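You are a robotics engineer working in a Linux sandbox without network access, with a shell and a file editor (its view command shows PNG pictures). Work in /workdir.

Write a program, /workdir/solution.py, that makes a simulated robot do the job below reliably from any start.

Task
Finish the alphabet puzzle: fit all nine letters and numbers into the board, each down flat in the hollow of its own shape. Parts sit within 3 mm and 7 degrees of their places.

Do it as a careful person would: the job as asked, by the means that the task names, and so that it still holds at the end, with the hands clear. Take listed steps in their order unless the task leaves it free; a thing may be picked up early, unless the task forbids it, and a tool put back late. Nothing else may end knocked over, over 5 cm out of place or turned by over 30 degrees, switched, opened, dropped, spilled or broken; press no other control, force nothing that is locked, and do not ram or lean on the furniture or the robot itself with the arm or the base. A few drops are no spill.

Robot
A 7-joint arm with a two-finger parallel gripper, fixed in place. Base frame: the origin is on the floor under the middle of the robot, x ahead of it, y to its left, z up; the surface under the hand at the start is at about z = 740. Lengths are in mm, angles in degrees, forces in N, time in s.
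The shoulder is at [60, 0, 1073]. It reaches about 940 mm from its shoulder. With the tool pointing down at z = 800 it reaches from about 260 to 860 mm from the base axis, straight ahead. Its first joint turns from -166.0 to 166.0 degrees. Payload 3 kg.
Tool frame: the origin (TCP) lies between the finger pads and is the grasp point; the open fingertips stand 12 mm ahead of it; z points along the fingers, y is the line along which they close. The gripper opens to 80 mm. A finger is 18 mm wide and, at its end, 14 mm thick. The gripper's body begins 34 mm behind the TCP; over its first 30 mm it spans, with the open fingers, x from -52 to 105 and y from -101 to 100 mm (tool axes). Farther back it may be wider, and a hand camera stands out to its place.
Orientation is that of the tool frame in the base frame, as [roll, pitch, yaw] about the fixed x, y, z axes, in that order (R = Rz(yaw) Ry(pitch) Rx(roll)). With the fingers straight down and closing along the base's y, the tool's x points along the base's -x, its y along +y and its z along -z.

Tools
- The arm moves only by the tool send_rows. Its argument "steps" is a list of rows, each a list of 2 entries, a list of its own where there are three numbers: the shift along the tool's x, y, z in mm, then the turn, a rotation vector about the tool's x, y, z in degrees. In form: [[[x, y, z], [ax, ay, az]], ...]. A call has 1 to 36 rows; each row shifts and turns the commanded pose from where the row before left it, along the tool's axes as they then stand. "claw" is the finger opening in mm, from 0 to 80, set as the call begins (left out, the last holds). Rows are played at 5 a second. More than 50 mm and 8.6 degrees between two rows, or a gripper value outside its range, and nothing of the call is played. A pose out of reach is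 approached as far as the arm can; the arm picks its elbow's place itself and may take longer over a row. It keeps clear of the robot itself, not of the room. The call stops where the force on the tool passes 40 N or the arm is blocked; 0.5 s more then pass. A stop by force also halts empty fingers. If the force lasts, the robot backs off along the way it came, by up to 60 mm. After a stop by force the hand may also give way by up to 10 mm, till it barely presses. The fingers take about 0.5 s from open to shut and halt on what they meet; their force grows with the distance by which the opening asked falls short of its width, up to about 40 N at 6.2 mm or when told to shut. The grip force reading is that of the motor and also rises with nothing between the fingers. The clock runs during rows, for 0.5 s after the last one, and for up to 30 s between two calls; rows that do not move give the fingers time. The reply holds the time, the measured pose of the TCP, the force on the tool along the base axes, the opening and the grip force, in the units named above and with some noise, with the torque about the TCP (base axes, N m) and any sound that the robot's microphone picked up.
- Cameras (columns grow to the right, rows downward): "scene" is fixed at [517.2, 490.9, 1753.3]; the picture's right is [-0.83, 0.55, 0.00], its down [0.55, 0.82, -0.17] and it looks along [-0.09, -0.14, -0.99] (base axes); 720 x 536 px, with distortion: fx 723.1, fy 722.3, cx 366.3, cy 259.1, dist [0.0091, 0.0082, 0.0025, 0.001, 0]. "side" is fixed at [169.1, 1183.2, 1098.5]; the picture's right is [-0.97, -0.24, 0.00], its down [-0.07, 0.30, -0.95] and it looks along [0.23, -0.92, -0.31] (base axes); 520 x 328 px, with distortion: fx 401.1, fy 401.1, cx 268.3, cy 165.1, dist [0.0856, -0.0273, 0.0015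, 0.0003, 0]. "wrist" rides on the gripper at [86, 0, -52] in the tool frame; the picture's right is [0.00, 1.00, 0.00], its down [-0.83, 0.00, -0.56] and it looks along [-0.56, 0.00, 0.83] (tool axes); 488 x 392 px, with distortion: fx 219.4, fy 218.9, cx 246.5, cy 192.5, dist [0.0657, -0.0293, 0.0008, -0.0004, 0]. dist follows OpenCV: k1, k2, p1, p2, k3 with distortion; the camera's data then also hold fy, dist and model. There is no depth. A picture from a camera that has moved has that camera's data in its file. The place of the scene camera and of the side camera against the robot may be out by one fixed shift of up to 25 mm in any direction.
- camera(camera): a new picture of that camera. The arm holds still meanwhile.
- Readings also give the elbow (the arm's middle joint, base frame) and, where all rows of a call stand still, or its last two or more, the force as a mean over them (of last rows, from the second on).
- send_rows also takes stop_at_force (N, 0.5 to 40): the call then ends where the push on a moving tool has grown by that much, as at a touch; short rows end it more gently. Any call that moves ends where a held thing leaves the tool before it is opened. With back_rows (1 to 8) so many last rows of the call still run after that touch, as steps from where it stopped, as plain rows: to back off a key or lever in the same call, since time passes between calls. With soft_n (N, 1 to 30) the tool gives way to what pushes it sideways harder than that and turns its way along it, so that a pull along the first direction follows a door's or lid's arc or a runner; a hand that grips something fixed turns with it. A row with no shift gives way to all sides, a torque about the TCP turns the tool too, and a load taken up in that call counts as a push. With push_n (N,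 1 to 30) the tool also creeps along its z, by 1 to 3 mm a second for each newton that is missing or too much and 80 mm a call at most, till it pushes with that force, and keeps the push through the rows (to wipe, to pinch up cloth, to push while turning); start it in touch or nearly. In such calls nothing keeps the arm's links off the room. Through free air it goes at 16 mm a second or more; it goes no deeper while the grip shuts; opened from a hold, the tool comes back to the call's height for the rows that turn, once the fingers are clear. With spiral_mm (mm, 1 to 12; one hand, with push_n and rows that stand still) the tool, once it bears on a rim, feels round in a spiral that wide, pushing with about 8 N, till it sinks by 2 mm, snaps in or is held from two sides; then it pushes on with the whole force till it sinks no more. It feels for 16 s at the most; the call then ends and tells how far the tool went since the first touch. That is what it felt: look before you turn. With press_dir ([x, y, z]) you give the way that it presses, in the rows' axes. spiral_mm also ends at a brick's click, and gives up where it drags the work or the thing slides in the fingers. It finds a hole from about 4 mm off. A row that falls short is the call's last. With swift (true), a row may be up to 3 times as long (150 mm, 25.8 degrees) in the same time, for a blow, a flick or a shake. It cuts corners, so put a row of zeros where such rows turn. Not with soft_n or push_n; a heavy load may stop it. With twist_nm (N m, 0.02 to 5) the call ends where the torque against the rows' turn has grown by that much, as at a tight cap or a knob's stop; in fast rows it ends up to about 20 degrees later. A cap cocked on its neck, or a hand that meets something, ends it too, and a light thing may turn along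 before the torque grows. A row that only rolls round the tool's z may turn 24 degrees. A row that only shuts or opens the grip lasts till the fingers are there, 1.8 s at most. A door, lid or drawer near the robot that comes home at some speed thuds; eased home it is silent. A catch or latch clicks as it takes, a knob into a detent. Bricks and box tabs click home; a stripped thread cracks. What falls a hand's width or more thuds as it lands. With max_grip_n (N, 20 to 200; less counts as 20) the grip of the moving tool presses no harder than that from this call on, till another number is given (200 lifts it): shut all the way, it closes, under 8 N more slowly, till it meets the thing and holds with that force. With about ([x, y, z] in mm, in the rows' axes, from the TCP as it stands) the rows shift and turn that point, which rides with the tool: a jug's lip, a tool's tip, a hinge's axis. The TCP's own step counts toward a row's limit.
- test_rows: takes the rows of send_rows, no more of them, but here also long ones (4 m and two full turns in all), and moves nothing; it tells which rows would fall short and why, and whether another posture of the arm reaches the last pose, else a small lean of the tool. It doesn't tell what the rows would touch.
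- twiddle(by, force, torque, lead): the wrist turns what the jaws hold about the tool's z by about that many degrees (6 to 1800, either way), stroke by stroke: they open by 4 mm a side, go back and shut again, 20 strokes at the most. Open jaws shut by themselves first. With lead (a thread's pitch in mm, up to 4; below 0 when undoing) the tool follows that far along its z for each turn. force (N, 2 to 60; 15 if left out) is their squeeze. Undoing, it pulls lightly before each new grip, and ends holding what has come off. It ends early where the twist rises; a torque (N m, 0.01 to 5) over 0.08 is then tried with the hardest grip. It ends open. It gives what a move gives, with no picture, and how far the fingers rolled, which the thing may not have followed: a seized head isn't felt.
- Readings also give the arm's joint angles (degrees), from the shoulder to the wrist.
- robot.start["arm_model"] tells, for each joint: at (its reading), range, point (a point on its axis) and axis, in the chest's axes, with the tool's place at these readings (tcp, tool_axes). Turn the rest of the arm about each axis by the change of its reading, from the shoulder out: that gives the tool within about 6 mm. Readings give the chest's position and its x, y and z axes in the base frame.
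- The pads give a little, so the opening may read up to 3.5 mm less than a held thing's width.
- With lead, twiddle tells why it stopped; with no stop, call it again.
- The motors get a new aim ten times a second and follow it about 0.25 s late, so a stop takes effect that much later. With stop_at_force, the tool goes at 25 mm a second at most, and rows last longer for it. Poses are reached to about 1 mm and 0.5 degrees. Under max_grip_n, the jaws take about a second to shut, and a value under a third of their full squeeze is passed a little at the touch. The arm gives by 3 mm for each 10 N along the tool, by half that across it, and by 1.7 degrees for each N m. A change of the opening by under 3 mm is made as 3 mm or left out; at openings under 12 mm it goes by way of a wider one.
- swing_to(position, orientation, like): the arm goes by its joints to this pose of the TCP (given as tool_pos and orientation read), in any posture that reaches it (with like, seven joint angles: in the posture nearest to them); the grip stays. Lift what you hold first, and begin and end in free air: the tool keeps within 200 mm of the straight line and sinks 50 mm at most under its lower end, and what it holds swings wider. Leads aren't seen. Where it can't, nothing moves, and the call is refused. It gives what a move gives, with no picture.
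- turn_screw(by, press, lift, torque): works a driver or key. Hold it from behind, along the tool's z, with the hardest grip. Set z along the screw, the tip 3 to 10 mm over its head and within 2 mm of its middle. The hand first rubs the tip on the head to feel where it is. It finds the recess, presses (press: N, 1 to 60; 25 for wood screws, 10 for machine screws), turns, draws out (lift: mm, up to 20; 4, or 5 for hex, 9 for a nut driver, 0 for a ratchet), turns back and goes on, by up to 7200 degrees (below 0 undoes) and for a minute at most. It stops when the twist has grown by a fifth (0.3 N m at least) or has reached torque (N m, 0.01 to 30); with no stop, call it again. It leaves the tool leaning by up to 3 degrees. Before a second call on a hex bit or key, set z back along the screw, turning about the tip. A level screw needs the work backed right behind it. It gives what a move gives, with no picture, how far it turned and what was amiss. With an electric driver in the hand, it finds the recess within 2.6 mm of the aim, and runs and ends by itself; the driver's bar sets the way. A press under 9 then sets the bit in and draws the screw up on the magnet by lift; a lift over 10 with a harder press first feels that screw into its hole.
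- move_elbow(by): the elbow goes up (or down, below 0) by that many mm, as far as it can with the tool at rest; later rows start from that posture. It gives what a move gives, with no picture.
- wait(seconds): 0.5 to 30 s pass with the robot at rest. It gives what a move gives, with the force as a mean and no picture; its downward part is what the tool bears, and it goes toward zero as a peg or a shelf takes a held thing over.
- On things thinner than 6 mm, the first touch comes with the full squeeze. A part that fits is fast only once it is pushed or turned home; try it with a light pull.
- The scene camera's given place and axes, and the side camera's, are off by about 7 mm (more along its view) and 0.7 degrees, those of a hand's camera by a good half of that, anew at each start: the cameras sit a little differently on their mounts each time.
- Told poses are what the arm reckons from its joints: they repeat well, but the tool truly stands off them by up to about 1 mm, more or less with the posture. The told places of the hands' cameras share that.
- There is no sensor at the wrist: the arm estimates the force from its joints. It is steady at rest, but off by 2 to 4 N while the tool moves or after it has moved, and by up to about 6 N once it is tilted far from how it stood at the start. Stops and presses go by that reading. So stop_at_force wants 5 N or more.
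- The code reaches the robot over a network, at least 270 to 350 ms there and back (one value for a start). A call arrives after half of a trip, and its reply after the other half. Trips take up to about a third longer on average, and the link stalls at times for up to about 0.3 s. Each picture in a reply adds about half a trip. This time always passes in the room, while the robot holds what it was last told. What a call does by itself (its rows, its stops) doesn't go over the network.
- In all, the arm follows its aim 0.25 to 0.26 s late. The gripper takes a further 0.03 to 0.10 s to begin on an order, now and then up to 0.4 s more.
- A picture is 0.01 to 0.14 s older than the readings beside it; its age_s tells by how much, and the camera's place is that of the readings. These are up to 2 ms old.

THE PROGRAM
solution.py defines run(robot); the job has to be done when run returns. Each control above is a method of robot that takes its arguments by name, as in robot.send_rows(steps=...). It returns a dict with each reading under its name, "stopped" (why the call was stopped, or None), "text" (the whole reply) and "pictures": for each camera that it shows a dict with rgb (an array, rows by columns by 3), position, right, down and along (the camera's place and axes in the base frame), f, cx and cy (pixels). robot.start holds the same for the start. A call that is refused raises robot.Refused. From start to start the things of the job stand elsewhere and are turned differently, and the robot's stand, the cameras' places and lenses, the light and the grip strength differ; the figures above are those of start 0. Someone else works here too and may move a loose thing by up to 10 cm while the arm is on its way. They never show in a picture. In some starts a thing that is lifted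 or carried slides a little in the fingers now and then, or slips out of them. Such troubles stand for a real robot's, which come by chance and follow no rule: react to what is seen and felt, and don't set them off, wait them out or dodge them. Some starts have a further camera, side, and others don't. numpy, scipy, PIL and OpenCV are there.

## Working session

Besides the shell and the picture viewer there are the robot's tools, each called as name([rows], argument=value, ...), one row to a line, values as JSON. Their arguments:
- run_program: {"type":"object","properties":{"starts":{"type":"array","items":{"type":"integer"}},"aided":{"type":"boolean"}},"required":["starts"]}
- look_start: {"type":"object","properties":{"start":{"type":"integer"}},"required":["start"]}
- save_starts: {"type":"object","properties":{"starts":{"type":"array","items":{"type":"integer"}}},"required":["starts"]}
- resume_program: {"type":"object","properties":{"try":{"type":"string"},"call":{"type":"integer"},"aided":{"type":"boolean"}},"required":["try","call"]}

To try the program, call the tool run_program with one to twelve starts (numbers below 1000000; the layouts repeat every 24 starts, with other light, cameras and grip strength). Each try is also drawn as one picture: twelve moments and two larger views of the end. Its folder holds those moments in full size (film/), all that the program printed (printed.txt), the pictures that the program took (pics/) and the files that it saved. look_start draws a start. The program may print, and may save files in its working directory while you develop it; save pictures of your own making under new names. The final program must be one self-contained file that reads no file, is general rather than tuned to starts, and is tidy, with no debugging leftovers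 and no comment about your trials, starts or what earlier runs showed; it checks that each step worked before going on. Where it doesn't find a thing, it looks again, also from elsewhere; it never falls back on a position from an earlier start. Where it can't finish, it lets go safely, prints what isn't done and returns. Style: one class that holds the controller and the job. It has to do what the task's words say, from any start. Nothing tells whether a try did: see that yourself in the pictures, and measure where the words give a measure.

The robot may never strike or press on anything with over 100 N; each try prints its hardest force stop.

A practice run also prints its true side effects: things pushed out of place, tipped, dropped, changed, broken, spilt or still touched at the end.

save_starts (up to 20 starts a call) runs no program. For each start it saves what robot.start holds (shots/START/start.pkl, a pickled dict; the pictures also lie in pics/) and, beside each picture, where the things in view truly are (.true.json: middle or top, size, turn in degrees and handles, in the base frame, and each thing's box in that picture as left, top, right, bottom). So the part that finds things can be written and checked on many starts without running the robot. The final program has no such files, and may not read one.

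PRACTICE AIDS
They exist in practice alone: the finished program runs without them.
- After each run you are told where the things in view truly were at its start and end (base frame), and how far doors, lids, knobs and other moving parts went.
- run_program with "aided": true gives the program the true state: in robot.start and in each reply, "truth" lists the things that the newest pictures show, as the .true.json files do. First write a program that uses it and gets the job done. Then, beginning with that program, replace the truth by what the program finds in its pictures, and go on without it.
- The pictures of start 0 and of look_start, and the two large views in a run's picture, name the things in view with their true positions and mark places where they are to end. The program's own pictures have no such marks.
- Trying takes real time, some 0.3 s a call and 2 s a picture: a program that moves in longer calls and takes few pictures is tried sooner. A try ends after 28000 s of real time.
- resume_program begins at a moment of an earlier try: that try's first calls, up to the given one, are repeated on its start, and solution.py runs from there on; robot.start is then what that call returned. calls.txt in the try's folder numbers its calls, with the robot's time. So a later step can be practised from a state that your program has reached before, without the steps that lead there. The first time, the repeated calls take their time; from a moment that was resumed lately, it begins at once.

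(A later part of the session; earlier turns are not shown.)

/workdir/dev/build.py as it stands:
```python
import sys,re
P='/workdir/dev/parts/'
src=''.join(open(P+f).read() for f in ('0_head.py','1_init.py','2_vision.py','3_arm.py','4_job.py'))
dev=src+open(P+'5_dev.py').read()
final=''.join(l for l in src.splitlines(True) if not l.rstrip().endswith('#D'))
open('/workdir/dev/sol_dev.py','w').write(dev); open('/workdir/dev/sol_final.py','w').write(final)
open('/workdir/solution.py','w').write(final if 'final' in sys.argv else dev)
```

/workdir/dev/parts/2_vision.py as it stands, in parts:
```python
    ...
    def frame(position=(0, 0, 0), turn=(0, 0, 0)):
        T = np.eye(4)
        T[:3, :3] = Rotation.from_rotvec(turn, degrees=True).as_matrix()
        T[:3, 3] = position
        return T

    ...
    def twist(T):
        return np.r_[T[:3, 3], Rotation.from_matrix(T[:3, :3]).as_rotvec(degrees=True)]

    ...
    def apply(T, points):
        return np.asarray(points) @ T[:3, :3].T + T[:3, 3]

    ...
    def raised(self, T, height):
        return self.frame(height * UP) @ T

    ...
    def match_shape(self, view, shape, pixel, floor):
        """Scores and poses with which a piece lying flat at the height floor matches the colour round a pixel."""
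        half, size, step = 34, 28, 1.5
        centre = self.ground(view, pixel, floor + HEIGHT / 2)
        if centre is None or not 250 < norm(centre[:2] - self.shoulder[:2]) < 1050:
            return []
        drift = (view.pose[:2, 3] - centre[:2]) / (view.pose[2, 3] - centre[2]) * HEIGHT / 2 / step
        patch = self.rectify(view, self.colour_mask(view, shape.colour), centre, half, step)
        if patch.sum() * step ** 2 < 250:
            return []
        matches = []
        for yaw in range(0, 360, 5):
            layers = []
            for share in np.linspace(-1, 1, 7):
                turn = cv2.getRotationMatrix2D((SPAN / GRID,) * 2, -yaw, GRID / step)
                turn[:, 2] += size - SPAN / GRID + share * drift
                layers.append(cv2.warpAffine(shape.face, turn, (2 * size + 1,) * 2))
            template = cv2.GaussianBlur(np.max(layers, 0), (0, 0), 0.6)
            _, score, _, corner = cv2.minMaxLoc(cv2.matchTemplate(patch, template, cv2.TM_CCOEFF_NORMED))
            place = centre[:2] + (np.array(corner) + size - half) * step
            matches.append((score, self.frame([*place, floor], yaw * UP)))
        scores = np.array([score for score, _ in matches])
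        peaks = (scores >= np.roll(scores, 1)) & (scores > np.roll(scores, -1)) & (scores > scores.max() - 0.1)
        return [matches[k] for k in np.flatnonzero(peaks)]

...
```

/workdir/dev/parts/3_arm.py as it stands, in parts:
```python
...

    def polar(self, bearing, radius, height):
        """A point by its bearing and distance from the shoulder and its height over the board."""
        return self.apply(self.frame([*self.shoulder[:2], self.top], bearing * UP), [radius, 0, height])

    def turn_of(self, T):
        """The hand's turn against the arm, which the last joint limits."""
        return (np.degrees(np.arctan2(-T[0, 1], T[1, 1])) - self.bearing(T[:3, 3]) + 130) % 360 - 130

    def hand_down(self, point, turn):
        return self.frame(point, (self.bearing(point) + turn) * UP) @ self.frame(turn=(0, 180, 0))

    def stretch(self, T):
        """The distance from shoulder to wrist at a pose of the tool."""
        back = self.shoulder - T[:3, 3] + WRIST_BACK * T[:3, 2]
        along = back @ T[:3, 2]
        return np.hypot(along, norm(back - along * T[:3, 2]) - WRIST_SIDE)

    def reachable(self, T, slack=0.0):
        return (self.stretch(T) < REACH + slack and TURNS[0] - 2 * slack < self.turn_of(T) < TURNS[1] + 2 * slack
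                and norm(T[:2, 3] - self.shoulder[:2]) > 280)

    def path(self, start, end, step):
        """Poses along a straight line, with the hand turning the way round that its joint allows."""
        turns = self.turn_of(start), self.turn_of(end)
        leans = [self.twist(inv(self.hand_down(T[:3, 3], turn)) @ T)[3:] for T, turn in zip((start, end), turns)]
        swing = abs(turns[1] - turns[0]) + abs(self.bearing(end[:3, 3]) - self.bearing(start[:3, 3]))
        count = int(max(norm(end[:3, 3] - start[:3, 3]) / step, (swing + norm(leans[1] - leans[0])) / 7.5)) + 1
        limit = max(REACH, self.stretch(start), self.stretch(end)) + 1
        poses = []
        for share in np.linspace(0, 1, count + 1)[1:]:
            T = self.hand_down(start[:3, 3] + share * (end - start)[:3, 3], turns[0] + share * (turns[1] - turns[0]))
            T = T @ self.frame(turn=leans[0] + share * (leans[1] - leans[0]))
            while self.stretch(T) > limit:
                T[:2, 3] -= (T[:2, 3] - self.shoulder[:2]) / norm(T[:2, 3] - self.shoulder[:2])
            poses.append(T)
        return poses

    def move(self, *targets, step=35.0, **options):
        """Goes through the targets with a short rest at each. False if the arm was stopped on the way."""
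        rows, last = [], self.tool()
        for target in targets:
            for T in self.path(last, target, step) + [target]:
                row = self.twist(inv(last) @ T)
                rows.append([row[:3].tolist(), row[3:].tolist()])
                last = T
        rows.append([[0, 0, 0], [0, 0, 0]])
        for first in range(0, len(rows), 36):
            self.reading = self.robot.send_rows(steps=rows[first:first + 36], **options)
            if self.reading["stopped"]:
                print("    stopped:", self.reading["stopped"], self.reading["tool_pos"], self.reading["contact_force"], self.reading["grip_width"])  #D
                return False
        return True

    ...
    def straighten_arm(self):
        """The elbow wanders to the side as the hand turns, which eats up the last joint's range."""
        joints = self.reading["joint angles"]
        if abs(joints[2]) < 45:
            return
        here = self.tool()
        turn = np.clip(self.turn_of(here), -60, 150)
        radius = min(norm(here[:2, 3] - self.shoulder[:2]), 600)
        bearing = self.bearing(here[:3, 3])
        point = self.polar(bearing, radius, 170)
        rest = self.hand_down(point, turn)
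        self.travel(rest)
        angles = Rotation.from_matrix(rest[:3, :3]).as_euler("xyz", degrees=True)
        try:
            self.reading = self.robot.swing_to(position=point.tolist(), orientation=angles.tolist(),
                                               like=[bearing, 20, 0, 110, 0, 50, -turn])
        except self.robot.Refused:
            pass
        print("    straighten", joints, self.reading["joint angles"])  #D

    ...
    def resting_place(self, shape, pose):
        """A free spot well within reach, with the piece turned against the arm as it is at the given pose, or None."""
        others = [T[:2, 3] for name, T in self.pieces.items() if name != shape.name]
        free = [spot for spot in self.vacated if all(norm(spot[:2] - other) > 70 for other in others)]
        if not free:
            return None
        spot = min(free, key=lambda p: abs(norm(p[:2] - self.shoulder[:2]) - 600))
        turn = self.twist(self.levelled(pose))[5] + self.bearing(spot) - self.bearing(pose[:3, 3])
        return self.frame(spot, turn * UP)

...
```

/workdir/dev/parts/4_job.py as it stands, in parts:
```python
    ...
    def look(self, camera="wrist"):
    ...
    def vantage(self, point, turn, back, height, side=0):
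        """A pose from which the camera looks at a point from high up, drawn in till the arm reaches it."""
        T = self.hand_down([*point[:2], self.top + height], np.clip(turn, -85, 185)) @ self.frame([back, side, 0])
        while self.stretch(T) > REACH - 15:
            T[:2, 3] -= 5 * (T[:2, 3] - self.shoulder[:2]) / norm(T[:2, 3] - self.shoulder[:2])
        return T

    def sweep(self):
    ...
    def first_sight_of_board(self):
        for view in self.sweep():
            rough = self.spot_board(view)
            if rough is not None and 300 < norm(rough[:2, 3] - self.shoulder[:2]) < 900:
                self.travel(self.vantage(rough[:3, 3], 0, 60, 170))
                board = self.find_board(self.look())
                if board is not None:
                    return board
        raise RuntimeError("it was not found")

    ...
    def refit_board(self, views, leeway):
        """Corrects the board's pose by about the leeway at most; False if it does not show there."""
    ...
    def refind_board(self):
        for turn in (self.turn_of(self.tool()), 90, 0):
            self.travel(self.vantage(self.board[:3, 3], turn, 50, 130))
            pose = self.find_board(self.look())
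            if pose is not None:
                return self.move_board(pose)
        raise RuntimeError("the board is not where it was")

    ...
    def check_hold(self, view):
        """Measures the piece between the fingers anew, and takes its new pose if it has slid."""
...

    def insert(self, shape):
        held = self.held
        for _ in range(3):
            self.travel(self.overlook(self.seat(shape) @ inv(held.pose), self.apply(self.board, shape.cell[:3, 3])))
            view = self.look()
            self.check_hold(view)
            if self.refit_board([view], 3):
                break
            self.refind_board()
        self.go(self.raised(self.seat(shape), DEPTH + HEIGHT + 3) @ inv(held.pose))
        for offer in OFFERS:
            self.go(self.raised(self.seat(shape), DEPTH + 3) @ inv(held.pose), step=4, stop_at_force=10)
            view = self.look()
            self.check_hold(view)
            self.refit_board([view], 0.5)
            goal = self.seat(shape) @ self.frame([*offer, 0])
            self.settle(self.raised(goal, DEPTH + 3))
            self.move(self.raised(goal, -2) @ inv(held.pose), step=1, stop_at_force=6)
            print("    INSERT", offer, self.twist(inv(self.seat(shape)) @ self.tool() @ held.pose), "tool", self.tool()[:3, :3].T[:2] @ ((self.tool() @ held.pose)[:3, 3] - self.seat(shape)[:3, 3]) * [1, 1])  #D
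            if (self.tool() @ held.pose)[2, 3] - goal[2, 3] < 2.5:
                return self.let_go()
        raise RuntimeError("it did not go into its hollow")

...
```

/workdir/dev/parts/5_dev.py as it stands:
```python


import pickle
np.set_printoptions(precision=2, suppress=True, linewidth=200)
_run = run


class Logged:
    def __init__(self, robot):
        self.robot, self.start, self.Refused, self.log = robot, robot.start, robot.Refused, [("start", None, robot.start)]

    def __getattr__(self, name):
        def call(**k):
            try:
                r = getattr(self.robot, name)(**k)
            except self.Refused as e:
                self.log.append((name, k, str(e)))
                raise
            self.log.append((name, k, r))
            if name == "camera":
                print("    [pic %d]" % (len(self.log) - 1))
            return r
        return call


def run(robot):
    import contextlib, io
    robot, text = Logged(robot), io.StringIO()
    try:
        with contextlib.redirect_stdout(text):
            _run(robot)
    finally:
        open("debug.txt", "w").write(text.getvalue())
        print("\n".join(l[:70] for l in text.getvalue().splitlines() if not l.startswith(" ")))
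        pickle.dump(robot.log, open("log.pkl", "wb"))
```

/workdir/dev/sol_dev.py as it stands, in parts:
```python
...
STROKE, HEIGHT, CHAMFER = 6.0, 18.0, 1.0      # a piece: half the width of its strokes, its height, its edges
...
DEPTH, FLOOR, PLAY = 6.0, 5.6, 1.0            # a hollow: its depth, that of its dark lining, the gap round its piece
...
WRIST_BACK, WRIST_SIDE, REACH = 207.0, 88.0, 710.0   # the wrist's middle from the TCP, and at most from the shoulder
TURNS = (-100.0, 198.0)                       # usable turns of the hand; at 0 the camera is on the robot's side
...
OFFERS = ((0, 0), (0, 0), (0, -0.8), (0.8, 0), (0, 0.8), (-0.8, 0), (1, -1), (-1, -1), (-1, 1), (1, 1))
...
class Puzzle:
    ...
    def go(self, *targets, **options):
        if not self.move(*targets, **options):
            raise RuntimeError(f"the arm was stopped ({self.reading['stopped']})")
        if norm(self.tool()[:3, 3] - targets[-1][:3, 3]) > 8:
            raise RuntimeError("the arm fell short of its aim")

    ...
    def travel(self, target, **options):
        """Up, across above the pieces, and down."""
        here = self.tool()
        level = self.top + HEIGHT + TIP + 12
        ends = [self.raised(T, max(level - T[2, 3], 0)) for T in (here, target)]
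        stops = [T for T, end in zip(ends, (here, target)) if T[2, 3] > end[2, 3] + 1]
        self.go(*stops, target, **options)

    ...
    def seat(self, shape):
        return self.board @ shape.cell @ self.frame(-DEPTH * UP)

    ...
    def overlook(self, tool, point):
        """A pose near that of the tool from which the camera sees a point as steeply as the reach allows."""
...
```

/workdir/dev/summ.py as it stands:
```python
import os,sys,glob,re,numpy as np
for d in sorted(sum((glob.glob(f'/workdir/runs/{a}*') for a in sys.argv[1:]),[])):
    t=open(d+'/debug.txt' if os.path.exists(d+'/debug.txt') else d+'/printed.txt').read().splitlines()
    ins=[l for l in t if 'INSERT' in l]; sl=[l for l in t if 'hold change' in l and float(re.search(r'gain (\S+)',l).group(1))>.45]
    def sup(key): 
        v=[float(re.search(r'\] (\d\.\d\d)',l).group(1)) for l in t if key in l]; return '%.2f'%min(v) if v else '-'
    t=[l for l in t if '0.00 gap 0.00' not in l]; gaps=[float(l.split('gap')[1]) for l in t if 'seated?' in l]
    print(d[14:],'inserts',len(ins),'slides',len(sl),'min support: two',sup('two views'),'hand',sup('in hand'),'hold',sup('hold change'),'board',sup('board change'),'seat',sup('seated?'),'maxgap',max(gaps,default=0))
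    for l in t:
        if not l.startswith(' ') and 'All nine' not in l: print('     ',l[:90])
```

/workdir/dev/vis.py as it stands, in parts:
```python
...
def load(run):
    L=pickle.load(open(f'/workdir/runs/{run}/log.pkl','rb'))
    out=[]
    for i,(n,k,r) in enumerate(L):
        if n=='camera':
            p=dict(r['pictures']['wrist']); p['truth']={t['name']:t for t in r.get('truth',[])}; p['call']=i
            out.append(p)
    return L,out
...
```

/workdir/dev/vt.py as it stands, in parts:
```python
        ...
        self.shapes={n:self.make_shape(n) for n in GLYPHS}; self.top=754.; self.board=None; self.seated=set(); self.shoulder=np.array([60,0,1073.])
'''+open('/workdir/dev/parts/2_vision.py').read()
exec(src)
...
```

run_program(starts=[24,34,9,36], aided=true)

```text
start 24: the program ran to its end; ended at 379 s after 199 calls; force stops 0; side effects: none; picture: runs/014_start24/film.png
truly, at the start (base frame, mm): puzzle board middle [455.0, 445.0, 747.0], turned -43.0 degrees; pink capital letter middle [672.0, 351.0, 753.0], turned -76.0 degrees; yellow capital letter middle [270.0, 565.0, 753.0], turned -25.0 degrees; green capital letter middle [318.0, 742.0, 753.0], turned 95.0 degrees; red small letter middle [672.0, 211.0, 753.0], turned 24.0 degrees; orange small letter middle [204.0, 631.0, 753.0], turned -95.0 degrees; blue small letter middle [604.0, 272.0, 753.0], turned -151.0 degrees; purple number middle [294.0, 655.0, 753.0], turned 30.0 degrees; blue number middle [742.0, 290.0, 753.0], turned -16.0 degrees; red number middle [383.0, 678.0, 753.0], turned -65.0 degrees
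truly, at the end (base frame, mm): puzzle board middle [455.0, 445.0, 747.0], turned -42.0 degrees; pink capital letter middle [437.0, 553.0, 757.0], turned -42.0 degrees; yellow capital letter middle [501.0, 495.0, 757.0], turned -42.0 degrees; green capital letter middle [563.0, 438.0, 757.0], turned -42.0 degrees; red small letter middle [391.0, 502.0, 757.0], turned -42.0 degrees; orange small letter middle [454.0, 445.0, 757.0], turned -42.0 degrees; blue small letter middle [518.0, 387.0, 757.0], turned -43.0 degrees; purple number middle [345.0, 451.0, 757.0], turned -42.0 degrees; blue number middle [408.0, 393.0, 757.0], turned -42.0 degrees; red number middle [472.0, 336.0, 757.0], turned -42.0 degrees; puzzle tray middle [293.0, 654.0, 746.0], turned -45.0 degrees; puzzle tray middle [678.0, 288.0, 746.0], turned -41.0 degrees
All nine pieces lie in their hollows.

start 34: the program ran to its end; ended at 373 s after 197 calls; force stops 0; side effects: none; picture: runs/014_start34/film.png
truly, at the start (base frame, mm): puzzle board middle [408.0, 534.0, 747.0], turned -48.0 degrees; pink capital letter middle [601.0, 418.0, 753.0], turned -79.0 degrees; yellow capital letter middle [184.0, 660.0, 753.0], turned -35.0 degrees; green capital letter middle [262.0, 826.0, 753.0], turned 85.0 degrees; red small letter middle [594.0, 278.0, 753.0], turned 21.0 degrees; orange small letter middle [131.0, 736.0, 753.0], turned -105.0 degrees; blue small letter middle [529.0, 343.0, 753.0], turned -154.0 degrees; purple number middle [224.0, 744.0, 753.0], turned 20.0 degrees; blue number middle [668.0, 354.0, 753.0], turned -19.0 degrees; red number middle [315.0, 752.0, 753.0], turned -75.0 degrees
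truly, at the end (base frame, mm): puzzle board middle [408.0, 534.0, 747.0], turned -48.0 degrees; pink capital letter middle [400.0, 644.0, 757.0], turned -47.0 degrees; yellow capital letter middle [459.0, 580.0, 757.0], turned -47.0 degrees; green capital letter middle [516.0, 518.0, 757.0], turned -47.0 degrees; red small letter middle [350.0, 596.0, 757.0], turned -48.0 degrees; orange small letter middle [408.0, 534.0, 757.0], turned -48.0 degrees; blue small letter middle [465.0, 471.0, 757.0], turned -47.0 degrees; purple number middle [300.0, 551.0, 757.0], turned -48.0 degrees; blue number middle [357.0, 487.0, 757.0], turned -47.0 degrees; red number middle [414.0, 424.0, 757.0], turned -47.0 degrees; puzzle tray middle [223.0, 744.0, 746.0], turned -55.0 degrees; puzzle tray middle [604.0, 355.0, 746.0], turned -44.0 degrees
Piece b: row 1 steps farther than a row can; nothing moved
All nine pieces lie in their hollows.

start 9: the program ran to its end; ended at 403 s after 215 calls; force stops 0; side effects: none; picture: runs/014_start9/film.png
truly, at the start (base frame, mm): puzzle board middle [605.0, -8.0, 747.0], turned -88.0 degrees; pink capital letter middle [667.0, -231.0, 753.0], turned -130.0 degrees; yellow capital letter middle [540.0, 209.0, 753.0], turned -70.0 degrees; green capital letter middle [699.0, 300.0, 753.0], turned 50.0 degrees; red small letter middle [554.0, -314.0, 753.0], turned -30.0 degrees; orange small letter middle [540.0, 301.0, 753.0], turned -140.0 degrees; blue small letter middle [563.0, -223.0, 753.0], turned 155.0 degrees; purple number middle [621.0, 255.0, 753.0], turned -15.0 degrees; blue number middle [660.0, -323.0, 753.0], turned -70.0 degrees; red number middle [700.0, 209.0, 753.0], turned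 -110.0 degrees; puzzle tray middle [620.0, 255.0, 746.0], turned -90.0 degrees
truly, at the end (base frame, mm): puzzle board middle [605.0, -8.0, 747.0], turned -88.0 degrees; pink capital letter middle [671.0, 80.0, 757.0], turned -88.0 degrees; yellow capital letter middle [673.0, -6.0, 757.0], turned -88.0 degrees; green capital letter middle [677.0, -89.0, 757.0], turned -89.0 degrees; red small letter middle [603.0, 78.0, 757.0], turned -88.0 degrees; orange small letter middle [605.0, -8.0, 757.0], turned -88.0 degrees; blue small letter middle [608.0, -93.0, 757.0], turned -88.0 degrees; purple number middle [533.0, 75.0, 757.0], turned -88.0 degrees; blue number middle [536.0, -11.0, 757.0], turned -88.0 degrees; red number middle [538.0, -96.0, 757.0], turned -88.0 degrees; puzzle tray middle [619.0, -273.0, 746.0], turned -95.0 degrees; puzzle tray middle [620.0, 255.0, 746.0], turned -90.0 degrees
Piece A: the arm was stopped (stopped in row 5: the held thing left th
All nine pieces lie in their hollows.

start 36: the program ran to its end; ended at 373 s after 203 calls; force stops 0; side effects: none; picture: runs/014_start36/film.png
truly, at the start (base frame, mm): puzzle board middle [625.0, -7.0, 747.0], turned -86.0 degrees; pink capital letter middle [680.0, -227.0, 753.0], turned -126.0 degrees; yellow capital letter middle [540.0, 209.0, 753.0], turned -70.0 degrees; green capital letter middle [699.0, 300.0, 753.0], turned 50.0 degrees; red small letter middle [572.0, -316.0, 753.0], turned -26.0 degrees; orange small letter middle [540.0, 301.0, 753.0], turned -140.0 degrees; blue small letter middle [575.0, -225.0, 753.0], turned 159.0 degrees; purple number middle [621.0, 255.0, 753.0], turned -15.0 degrees; blue number middle [678.0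, -319.0, 753.0], turned -66.0 degrees; red number middle [700.0, 209.0, 753.0], turned -110.0 degrees; puzzle tray middle [620.0, 255.0, 746.0], turned -90.0 degrees
truly, at the end (base frame, mm): puzzle board middle [625.0, -7.0, 747.0], turned -86.0 degrees; pink capital letter middle [687.0, 84.0, 757.0], turned -86.0 degrees; yellow capital letter middle [693.0, -4.0, 757.0], turned -86.0 degrees; green capital letter middle [699.0, -88.0, 757.0], turned -86.0 degrees; red small letter middle [619.0, 78.0, 757.0], turned -87.0 degrees; orange small letter middle [624.0, -7.0, 757.0], turned -86.0 degrees; blue small letter middle [630.0, -92.0, 757.0], turned -86.0 degrees; purple number middle [550.0, 73.0, 757.0], turned -86.0 degrees; blue number middle [556.0, -12.0, 757.0], turned -86.0 degrees; red number middle [561.0, -98.0, 757.0], turned -87.0 degrees; puzzle tray middle [635.0, -272.0, 746.0], turned -91.0 degrees; puzzle tray middle [620.0, 255.0, 746.0], turned -90.0 degrees
All nine pieces lie in their hollows.
```

```bash
cd /workdir/dev; python summ.py 014; grep -h -E "calibration|survey" ../runs/014*/debug.txt | cut -c1-220; grep -n -B25 -A8 "row 1 steps" ../runs/014_start34/debug.txt | cut -c1-200; python - <<'E'
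import pickle,numpy as np
np.set_printoptions(precision=2,suppress=True,linewidth=200)
L=pickle.load(open('/workdir/runs/014_start34/log.pkl','rb'))
for i,(n,k,r) in enumerate(L):
    if isinstance(r,str):
        print(i,n,r); print(np.array([a+b for a,b in k['steps']]))
        for j in range(i-3,i):
            n2,k2,r2=L[j]; print(j,n2,r2.get('tool_pos'),r2.get('orientation'))
E
```

```text
014_start24 inserts 10 slides 5 min support: two 0.73 hand 0.85 hold 0.81 board 0.91 seat 0.55 maxgap 2.46
014_start34 inserts 9 slides 0 min support: two 0.76 hand 0.85 hold 0.85 board 0.81 seat 0.72 maxgap 1.86
      Piece b: row 1 steps farther than a row can; nothing moved
014_start36 inserts 10 slides 0 min support: two 0.89 hand 0.93 hold 0.81 board 0.88 seat 0.65 maxgap 1.88
014_start9 inserts 9 slides 5 min support: two 0.64 hand 0.90 hold 0.82 board 0.92 seat 0.57 maxgap 1.65
      Piece A: the arm was stopped (stopped in row 5: the held thing left the tool; the commande
  calibration [ 1.74 -0.61 -2.53 -0.27 -0.09  0.16  1.35  0.99  0.   -0.03  0.01 -0.19] top 753.9000000000001 mad [0.11 0.1  0.1  0.1 ]
  survey {'b': [205.0, 630.0, -100.0], 'a': [670.0, 213.0, 25.0], 'c': [603.0, 275.0, -150.0], 'B': [270.0, 565.0, -25.0], '2': [740.0, 291.0, -15.0], 'A': [670.0, 353.0, -75.0], '1': [295.0, 654.0, 30.0], '3': [383.0, 6
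  calibration [ 2.82 -2.66  0.8   0.18  0.03  0.07  1.98  3.2   0.   -0.02  0.   -0.07] top 753.6 mad [0.11 0.1  0.13 0.12]
  survey {'b': [131.0, 737.0, -105.0], 'a': [597.0, 274.0, 20.0], 'c': [530.0, 340.0, -155.0], 'B': [184.0, 660.0, -35.0], '2': [670.0, 351.0, -20.0], 'A': [603.0, 416.0, -80.0], '1': [223.0, 744.0, 20.0], '3': [315.0, 7
  calibration [-2.07  1.35  4.85 -0.24  0.04  0.04 -1.75 -4.58 -0.    0.01 -0.   -0.03] top 754.1 mad [0.11 0.1  0.14 0.14]
  survey {'b': [542.0, 311.0, -140.0], 'a': [570.0, -323.0, -25.0], 'c': [574.0, -229.0, 160.0], 'B': [541.0, 215.0, -70.0], '2': [678.0, -326.0, -65.0], 'A': [681.0, -232.0, -125.0], '1': [625.0, 261.0, -15.0], '3': [70
  calibration [ 1.87 -0.03 13.07 -0.14  0.64  0.32  4.3  -7.35 -0.    0.06  0.02  0.07] top 753.8000000000001 mad [0.14 0.15 0.12 0.17]
  survey {'b': [542.0, 308.0, -140.0], 'a': [553.0, -322.0, -30.0], 'c': [563.0, -228.0, 155.0], 'B': [542.0, 212.0, -70.0], '2': [659.0, -330.0, -70.0], 'A': [669.0, -236.0, -130.0], '1': [624.0, 260.0, -15.0], '3': [70
1-  piece Board t 0.0 [73.9, -30.7, 10.7, 147.5, 6.2, 63.0, 80.4]
2-    [pic 2]
3-    [pic 4]
4-    board [412.24 534.07 756.15   0.05  -0.13 -47.53] 0.84
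5-    stopped: stopped in row 17: the force on the tool changed by as much as was asked; the commanded pose now lies on the row's line, as far along as the tool got [416.7, 479.3, 765.9] [-0.1, -0.1, 
6-    stopped: stopped in row 3: the force on the tool changed by as much as was asked; the commanded pose now lies on the row's line, as far along as the tool got [416.6, 479.2, 765.9] [0.2, 0.0, 0.4
7-    [pic 11]
8-    board [408.89 529.84 756.31  -0.2   -0.18 -47.5 ] 0.91
9-    [pic 13]
10-    board [411.62 533.98 756.04   0.15  -0.04 -47.5 ] 0.91
11-    [pic 15]
12-    board [407.38 537.04 756.04   0.09   0.2  -47.51] 0.80
13-    [pic 17]
14-    board [404.35 532.52 755.86  -0.23   0.01 -47.47] 0.84
15-  calibration [ 2.82 -2.66  0.8   0.18  0.03  0.07  1.98  3.2   0.   -0.02  0.   -0.07] top 753.6 mad [0.11 0.1  0.13 0.12]
16-  piece Survey t 39.5 [49.0, 33.7, 14.9, 102.1, -11.7, 46.0, -172.6]
17-    [pic 19]
18-  survey {'b': [131.0, 737.0, -105.0], 'a': [597.0, 274.0, 20.0], 'c': [530.0, 340.0, -155.0], 'B': [184.0, 660.0, -35.0], '2': [670.0, 351.0, -20.0], 'A': [603.0, 416.0, -80.0], '1': [223.0, 744.0
19-  piece Piece b t 46.6 [49.3, -35.5, 14.0, 162.2, 10.1, 52.9, -7.7]
20:Piece b: row 1 steps farther than a row can; nothing moved
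21-  piece Piece b t 50.0 [49.3, -35.4, 14.0, 162.2, 10.1, 52.9, -7.7]
22-    [pic 24]
23-    [pic 26]
24-    locate b ['0.95'] [ 131.22  736.04  743.02    0.      0.   -104.59]
25-    locate 3 ['1.00'] [316.71 752.73 742.31  -0.     0.   -75.  ]
26-    locate C ['0.96'] [262.81 826.91 742.98   0.    -0.    86.99]
27-    locate B ['0.94'] [183.98 659.66 743.66   0.     0.   -35.12]
28-    locate 2 ['0.00'] [670.46 351.29 743.6    0.     0.   -20.  ]
20 send_rows row 1 steps farther than a row can; nothing moved
[[-22.93  22.09  13.67   0.01  -0.01  -8.67]
 [-26.    18.39  13.66   0.01  -0.01  -8.21]
 [-28.36  14.49  13.66   0.01  -0.01  -7.82]
 [-30.06  10.49  13.66   0.01  -0.01  -7.49]
 [-31.17   6.49  13.67   0.01  -0.01  -7.21]
 [-31.74   2.53  13.67   0.01  -0.01  -6.97]
 [-31.81  -1.34  13.67   0.01  -0.01  -6.77]
 [-31.43  -5.08  13.68   0.01  -0.01  -6.59]
 [-30.64  -8.65  13.68   0.    -0.01  -6.44]
 [-29.47 -12.03  13.69   0.    -0.01  -6.31]
 [-27.97 -15.2   13.69   0.    -0.01  -6.2 ]
 [-26.16 -18.13  13.69   0.    -0.01  -6.1 ]
 [-24.09 -20.8   13.7    0.    -0.01  -6.01]
 [-21.77 -23.21  13.7    0.    -0.01  -5.94]
 [-19.26 -25.34  13.7    0.    -0.01  -5.87]
 [  0.     0.     0.     0.    -0.     0.  ]
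 [  0.     0.     0.     0.     0.     0.  ]]
17 camera None None
18 send_rows [212.5, 292.9, 1002.7] [180.0, -0.1, -117.6]
19 camera None None
```

```bash
cd /workdir/dev; python - <<'E'
p='parts/3_arm.py'; s=open(p).read()
a=s.index("    def path(self"); b=s.index("    def move(self")
s=s[:a]+'''    def path(self, start, end, step):
        """Poses along an arc round the robot, with the hand turning the way round that its joint allows."""
        def coordinates(T):
            point, turn = T[:3, 3], self.turn_of(T)
            lean = self.twist(inv(self.hand_down(point, turn)) @ T)[3:]
            return np.r_[self.bearing(point), self.radius(point), point[2] - self.top, turn, lean]

        first, last = coordinates(start), coordinates(end)
        bearing, radius, height, turn, *lean = np.abs(last - first)
        length = norm([np.radians(bearing) * max(first[1], last[1]), radius, height])
        count = int(max(length / step, (bearing + turn + norm(lean)) / 7.5)) + 1
        limit = max(REACH, self.stretch(start), self.stretch(end)) + 1
        return [self.drawn_in(self.hand_down(self.polar(*c[:3]), c[3]) @ self.frame(turn=c[4:]), limit)
                for c in np.linspace(first, last, count + 1)[1:]]

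'''+s[b:]
s=s.replace('''    def polar(self''','''    def radius(self, point):
        return norm(point[:2] - self.shoulder[:2])

    def polar(self''')
s=s.replace('''    def reachable(self, T, slack=0.0):
        return (self.stretch(T) < REACH + slack and TURNS[0] - 2 * slack < self.turn_of(T) < TURNS[1] + 2 * slack
                and norm(T[:2, 3] - self.shoulder[:2]) > 280)
''','''    def drawn_in(self, T, limit):
        """A pose shifted towards the robot till the arm stretches no farther than the limit."""
        while self.stretch(T) > limit and self.radius(T[:3, 3]) > 300:
            T = self.frame([*(self.shoulder[:2] - T[:2, 3]) / self.radius(T[:3, 3]), 0]) @ T
        return T

    def reachable(self, T, slack=0.0):
        return (self.stretch(T) < REACH + slack and TURNS[0] - 2 * slack < self.turn_of(T) < TURNS[1] + 2 * slack
                and self.radius(T[:3, 3]) > 280)
''')
s=s.replace('''        radius = min(norm(here[:2, 3] - self.shoulder[:2]), 600)
        bearing = self.bearing(here[:3, 3])
        point = self.polar(bearing, radius, 170)
''','''        bearing = self.bearing(here[:3, 3])
        point = self.polar(bearing, min(self.radius(here[:3, 3]), 600), 170)
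''')
s=s.replace("abs(norm(p[:2] - self.shoulder[:2]) - 600)","abs(self.radius(p) - 600)")
open(p,'w').write(s)
p='parts/4_job.py'; s=open(p).read()
old='''        while self.stretch(T) > REACH - 15:
            T[:2, 3] -= 5 * (T[:2, 3] - self.shoulder[:2]) / norm(T[:2, 3] - self.shoulder[:2])
        return T
'''
assert old in s
s=s.replace(old,'''        return self.drawn_in(T, REACH - 17)
''')
s=s.replace("300 < norm(rough[:2, 3] - self.shoulder[:2]) < 900","300 < self.radius(rough[:3, 3]) < 900")
open(p,'w').write(s)
p='parts/2_vision.py'; s=open(p).read()
s=s.replace("250 < norm(centre[:2] - self.shoulder[:2]) < 1050","250 < self.radius(centre) < 1050")
open(p,'w').write(s)
E
grep -n "shoulder" parts/*.py; python build.py
cat > t_path.py <<'E'
import pickle,numpy as np,sol_dev as S
from types import SimpleNamespace as N
L=pickle.load(open('/workdir/runs/014_start34/log.pkl','rb'))
P=S.Puzzle(N(start=L[0][2]))
rng=np.random.default_rng(0); worst=[0,0,0]
for k in range(1500):
    Ts=[]
    for _ in range(2):
        T=P.hand_down(P.polar(rng.uniform(-120,120),rng.uniform(290,850),rng.uniform(10,250)),rng.uniform(-100,198))@P.frame(turn=(0,rng.uniform(-15,36),0))
        Ts.append(P.drawn_in(T,S.REACH))
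    if not all(P.reachable(T,3) for T in Ts): continue
    ps=[Ts[0]]+P.path(*Ts,35)
    r=np.array([P.twist(np.linalg.inv(a)@b) for a,b in zip(ps,ps[1:])])
    worst=np.maximum(worst,[np.linalg.norm(r[:,:3],axis=1).max(),np.linalg.norm(r[:,3:],axis=1).max(),np.abs(ps[-1]-Ts[1]).max()])
print(worst)
E
python t_path.py
```

```text
parts/0_head.py:41:WRIST_BACK, WRIST_SIDE, REACH = 207.0, 88.0, 710.0   # the wrist's middle from the TCP, and at most from the shoulder
parts/1_init.py:5:        self.shoulder = self.reading["chest position"] + np.array(robot.start["arm_model"]["point"][1])
parts/3_arm.py:9:        return np.degrees(np.arctan2(point[1] - self.shoulder[1], point[0] - self.shoulder[0]))
parts/3_arm.py:12:        return norm(point[:2] - self.shoulder[:2])
parts/3_arm.py:15:        """A point by its bearing and distance from the shoulder and its height over the board."""
parts/3_arm.py:16:        return self.apply(self.frame([*self.shoulder[:2], self.top], bearing * UP), [radius, 0, height])
parts/3_arm.py:26:        """The distance from shoulder to wrist at a pose of the tool."""
parts/3_arm.py:27:        back = self.shoulder - T[:3, 3] + WRIST_BACK * T[:3, 2]
parts/3_arm.py:34:            T = self.frame([*(self.shoulder[:2] - T[:2, 3]) / self.radius(T[:3, 3]), 0]) @ T
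parts/4_job.py:70:        spot = min(self.apply(board, self.box([-43, 43], [-34, 34], [0])), key=lambda p: norm(p - self.shoulder))
[35.02  7.47  0.  ]
```

```bash
cd /workdir/dev; python - <<'E'
p='parts/4_job.py'; s=open(p).read()
a=s.index("    def insert(self"); b=s.index("            goal = self.seat(shape) @ self.frame([*offer, 0])")
s=s[:a]+'''    def line_up(self, shape):
        """Carries the held piece over its hollow, and measures both it and the board anew on the way."""
        for _ in range(3):
            hollow = self.apply(self.board, shape.cell[:3, 3])
            self.travel(self.overlook(self.seat(shape) @ inv(self.held.pose), hollow))
            view = self.look()
            self.check_hold(view)
            if self.refit_board([view], 3):
                break
            self.refind_board()
        self.go(self.raised(self.seat(shape), DEPTH + HEIGHT + 3) @ inv(self.held.pose))

    def hover(self, shape):
        """Holds the piece just over its hollow and looks at both; False if the board does not show as expected."""
        self.go(self.raised(self.seat(shape), DEPTH + 3) @ inv(self.held.pose), step=4, stop_at_force=10)
        view = self.look()
        self.check_hold(view)
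        return self.refit_board([view], 0.5)

    def insert(self, shape):
        """Offers the held piece to its hollow till it sinks in, and lets go."""
        held = self.held
        self.line_up(shape)
        for offer in OFFERS:
            if not self.hover(shape):
                self.line_up(shape)
                self.hover(shape)
'''+s[b:]
open(p,'w').write(s)
E
python build.py; grep -c "" /dev/null; grep -h -E "held thing left|slipped" ../runs/01[1-4]*/debug.txt | grep -v "^ " | cut -c1-90 | sort | uniq -c
```

```text
0
      1 Piece 1: the arm was stopped (stopped in row 4: the held thing left the tool; the commande
      1 Piece 2: the arm was stopped (stopped in row 4: the held thing left the tool; the commande
      1 Piece 2: the arm was stopped (stopped in row 6: the held thing left the tool; the commande
      1 Piece 3: the arm was stopped (stopped in row 6: the held thing left the tool; the commande
      1 Piece A: the arm was stopped (stopped in row 5: the held thing left the tool; the commande
      1 Piece B: the arm was stopped (stopped in row 11: the held thing left the tool; the command
      1 Piece B: the arm was stopped (stopped in row 5: the held thing left the tool; the commande
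      1 Piece C: the arm was stopped (stopped in row 20: the held thing left the tool; the command
      1 Piece b: the arm was stopped (stopped in row 16: the held thing left the tool; the command
      1 Piece c: the arm was stopped (stopped in row 14: the held thing left the tool; the command
```

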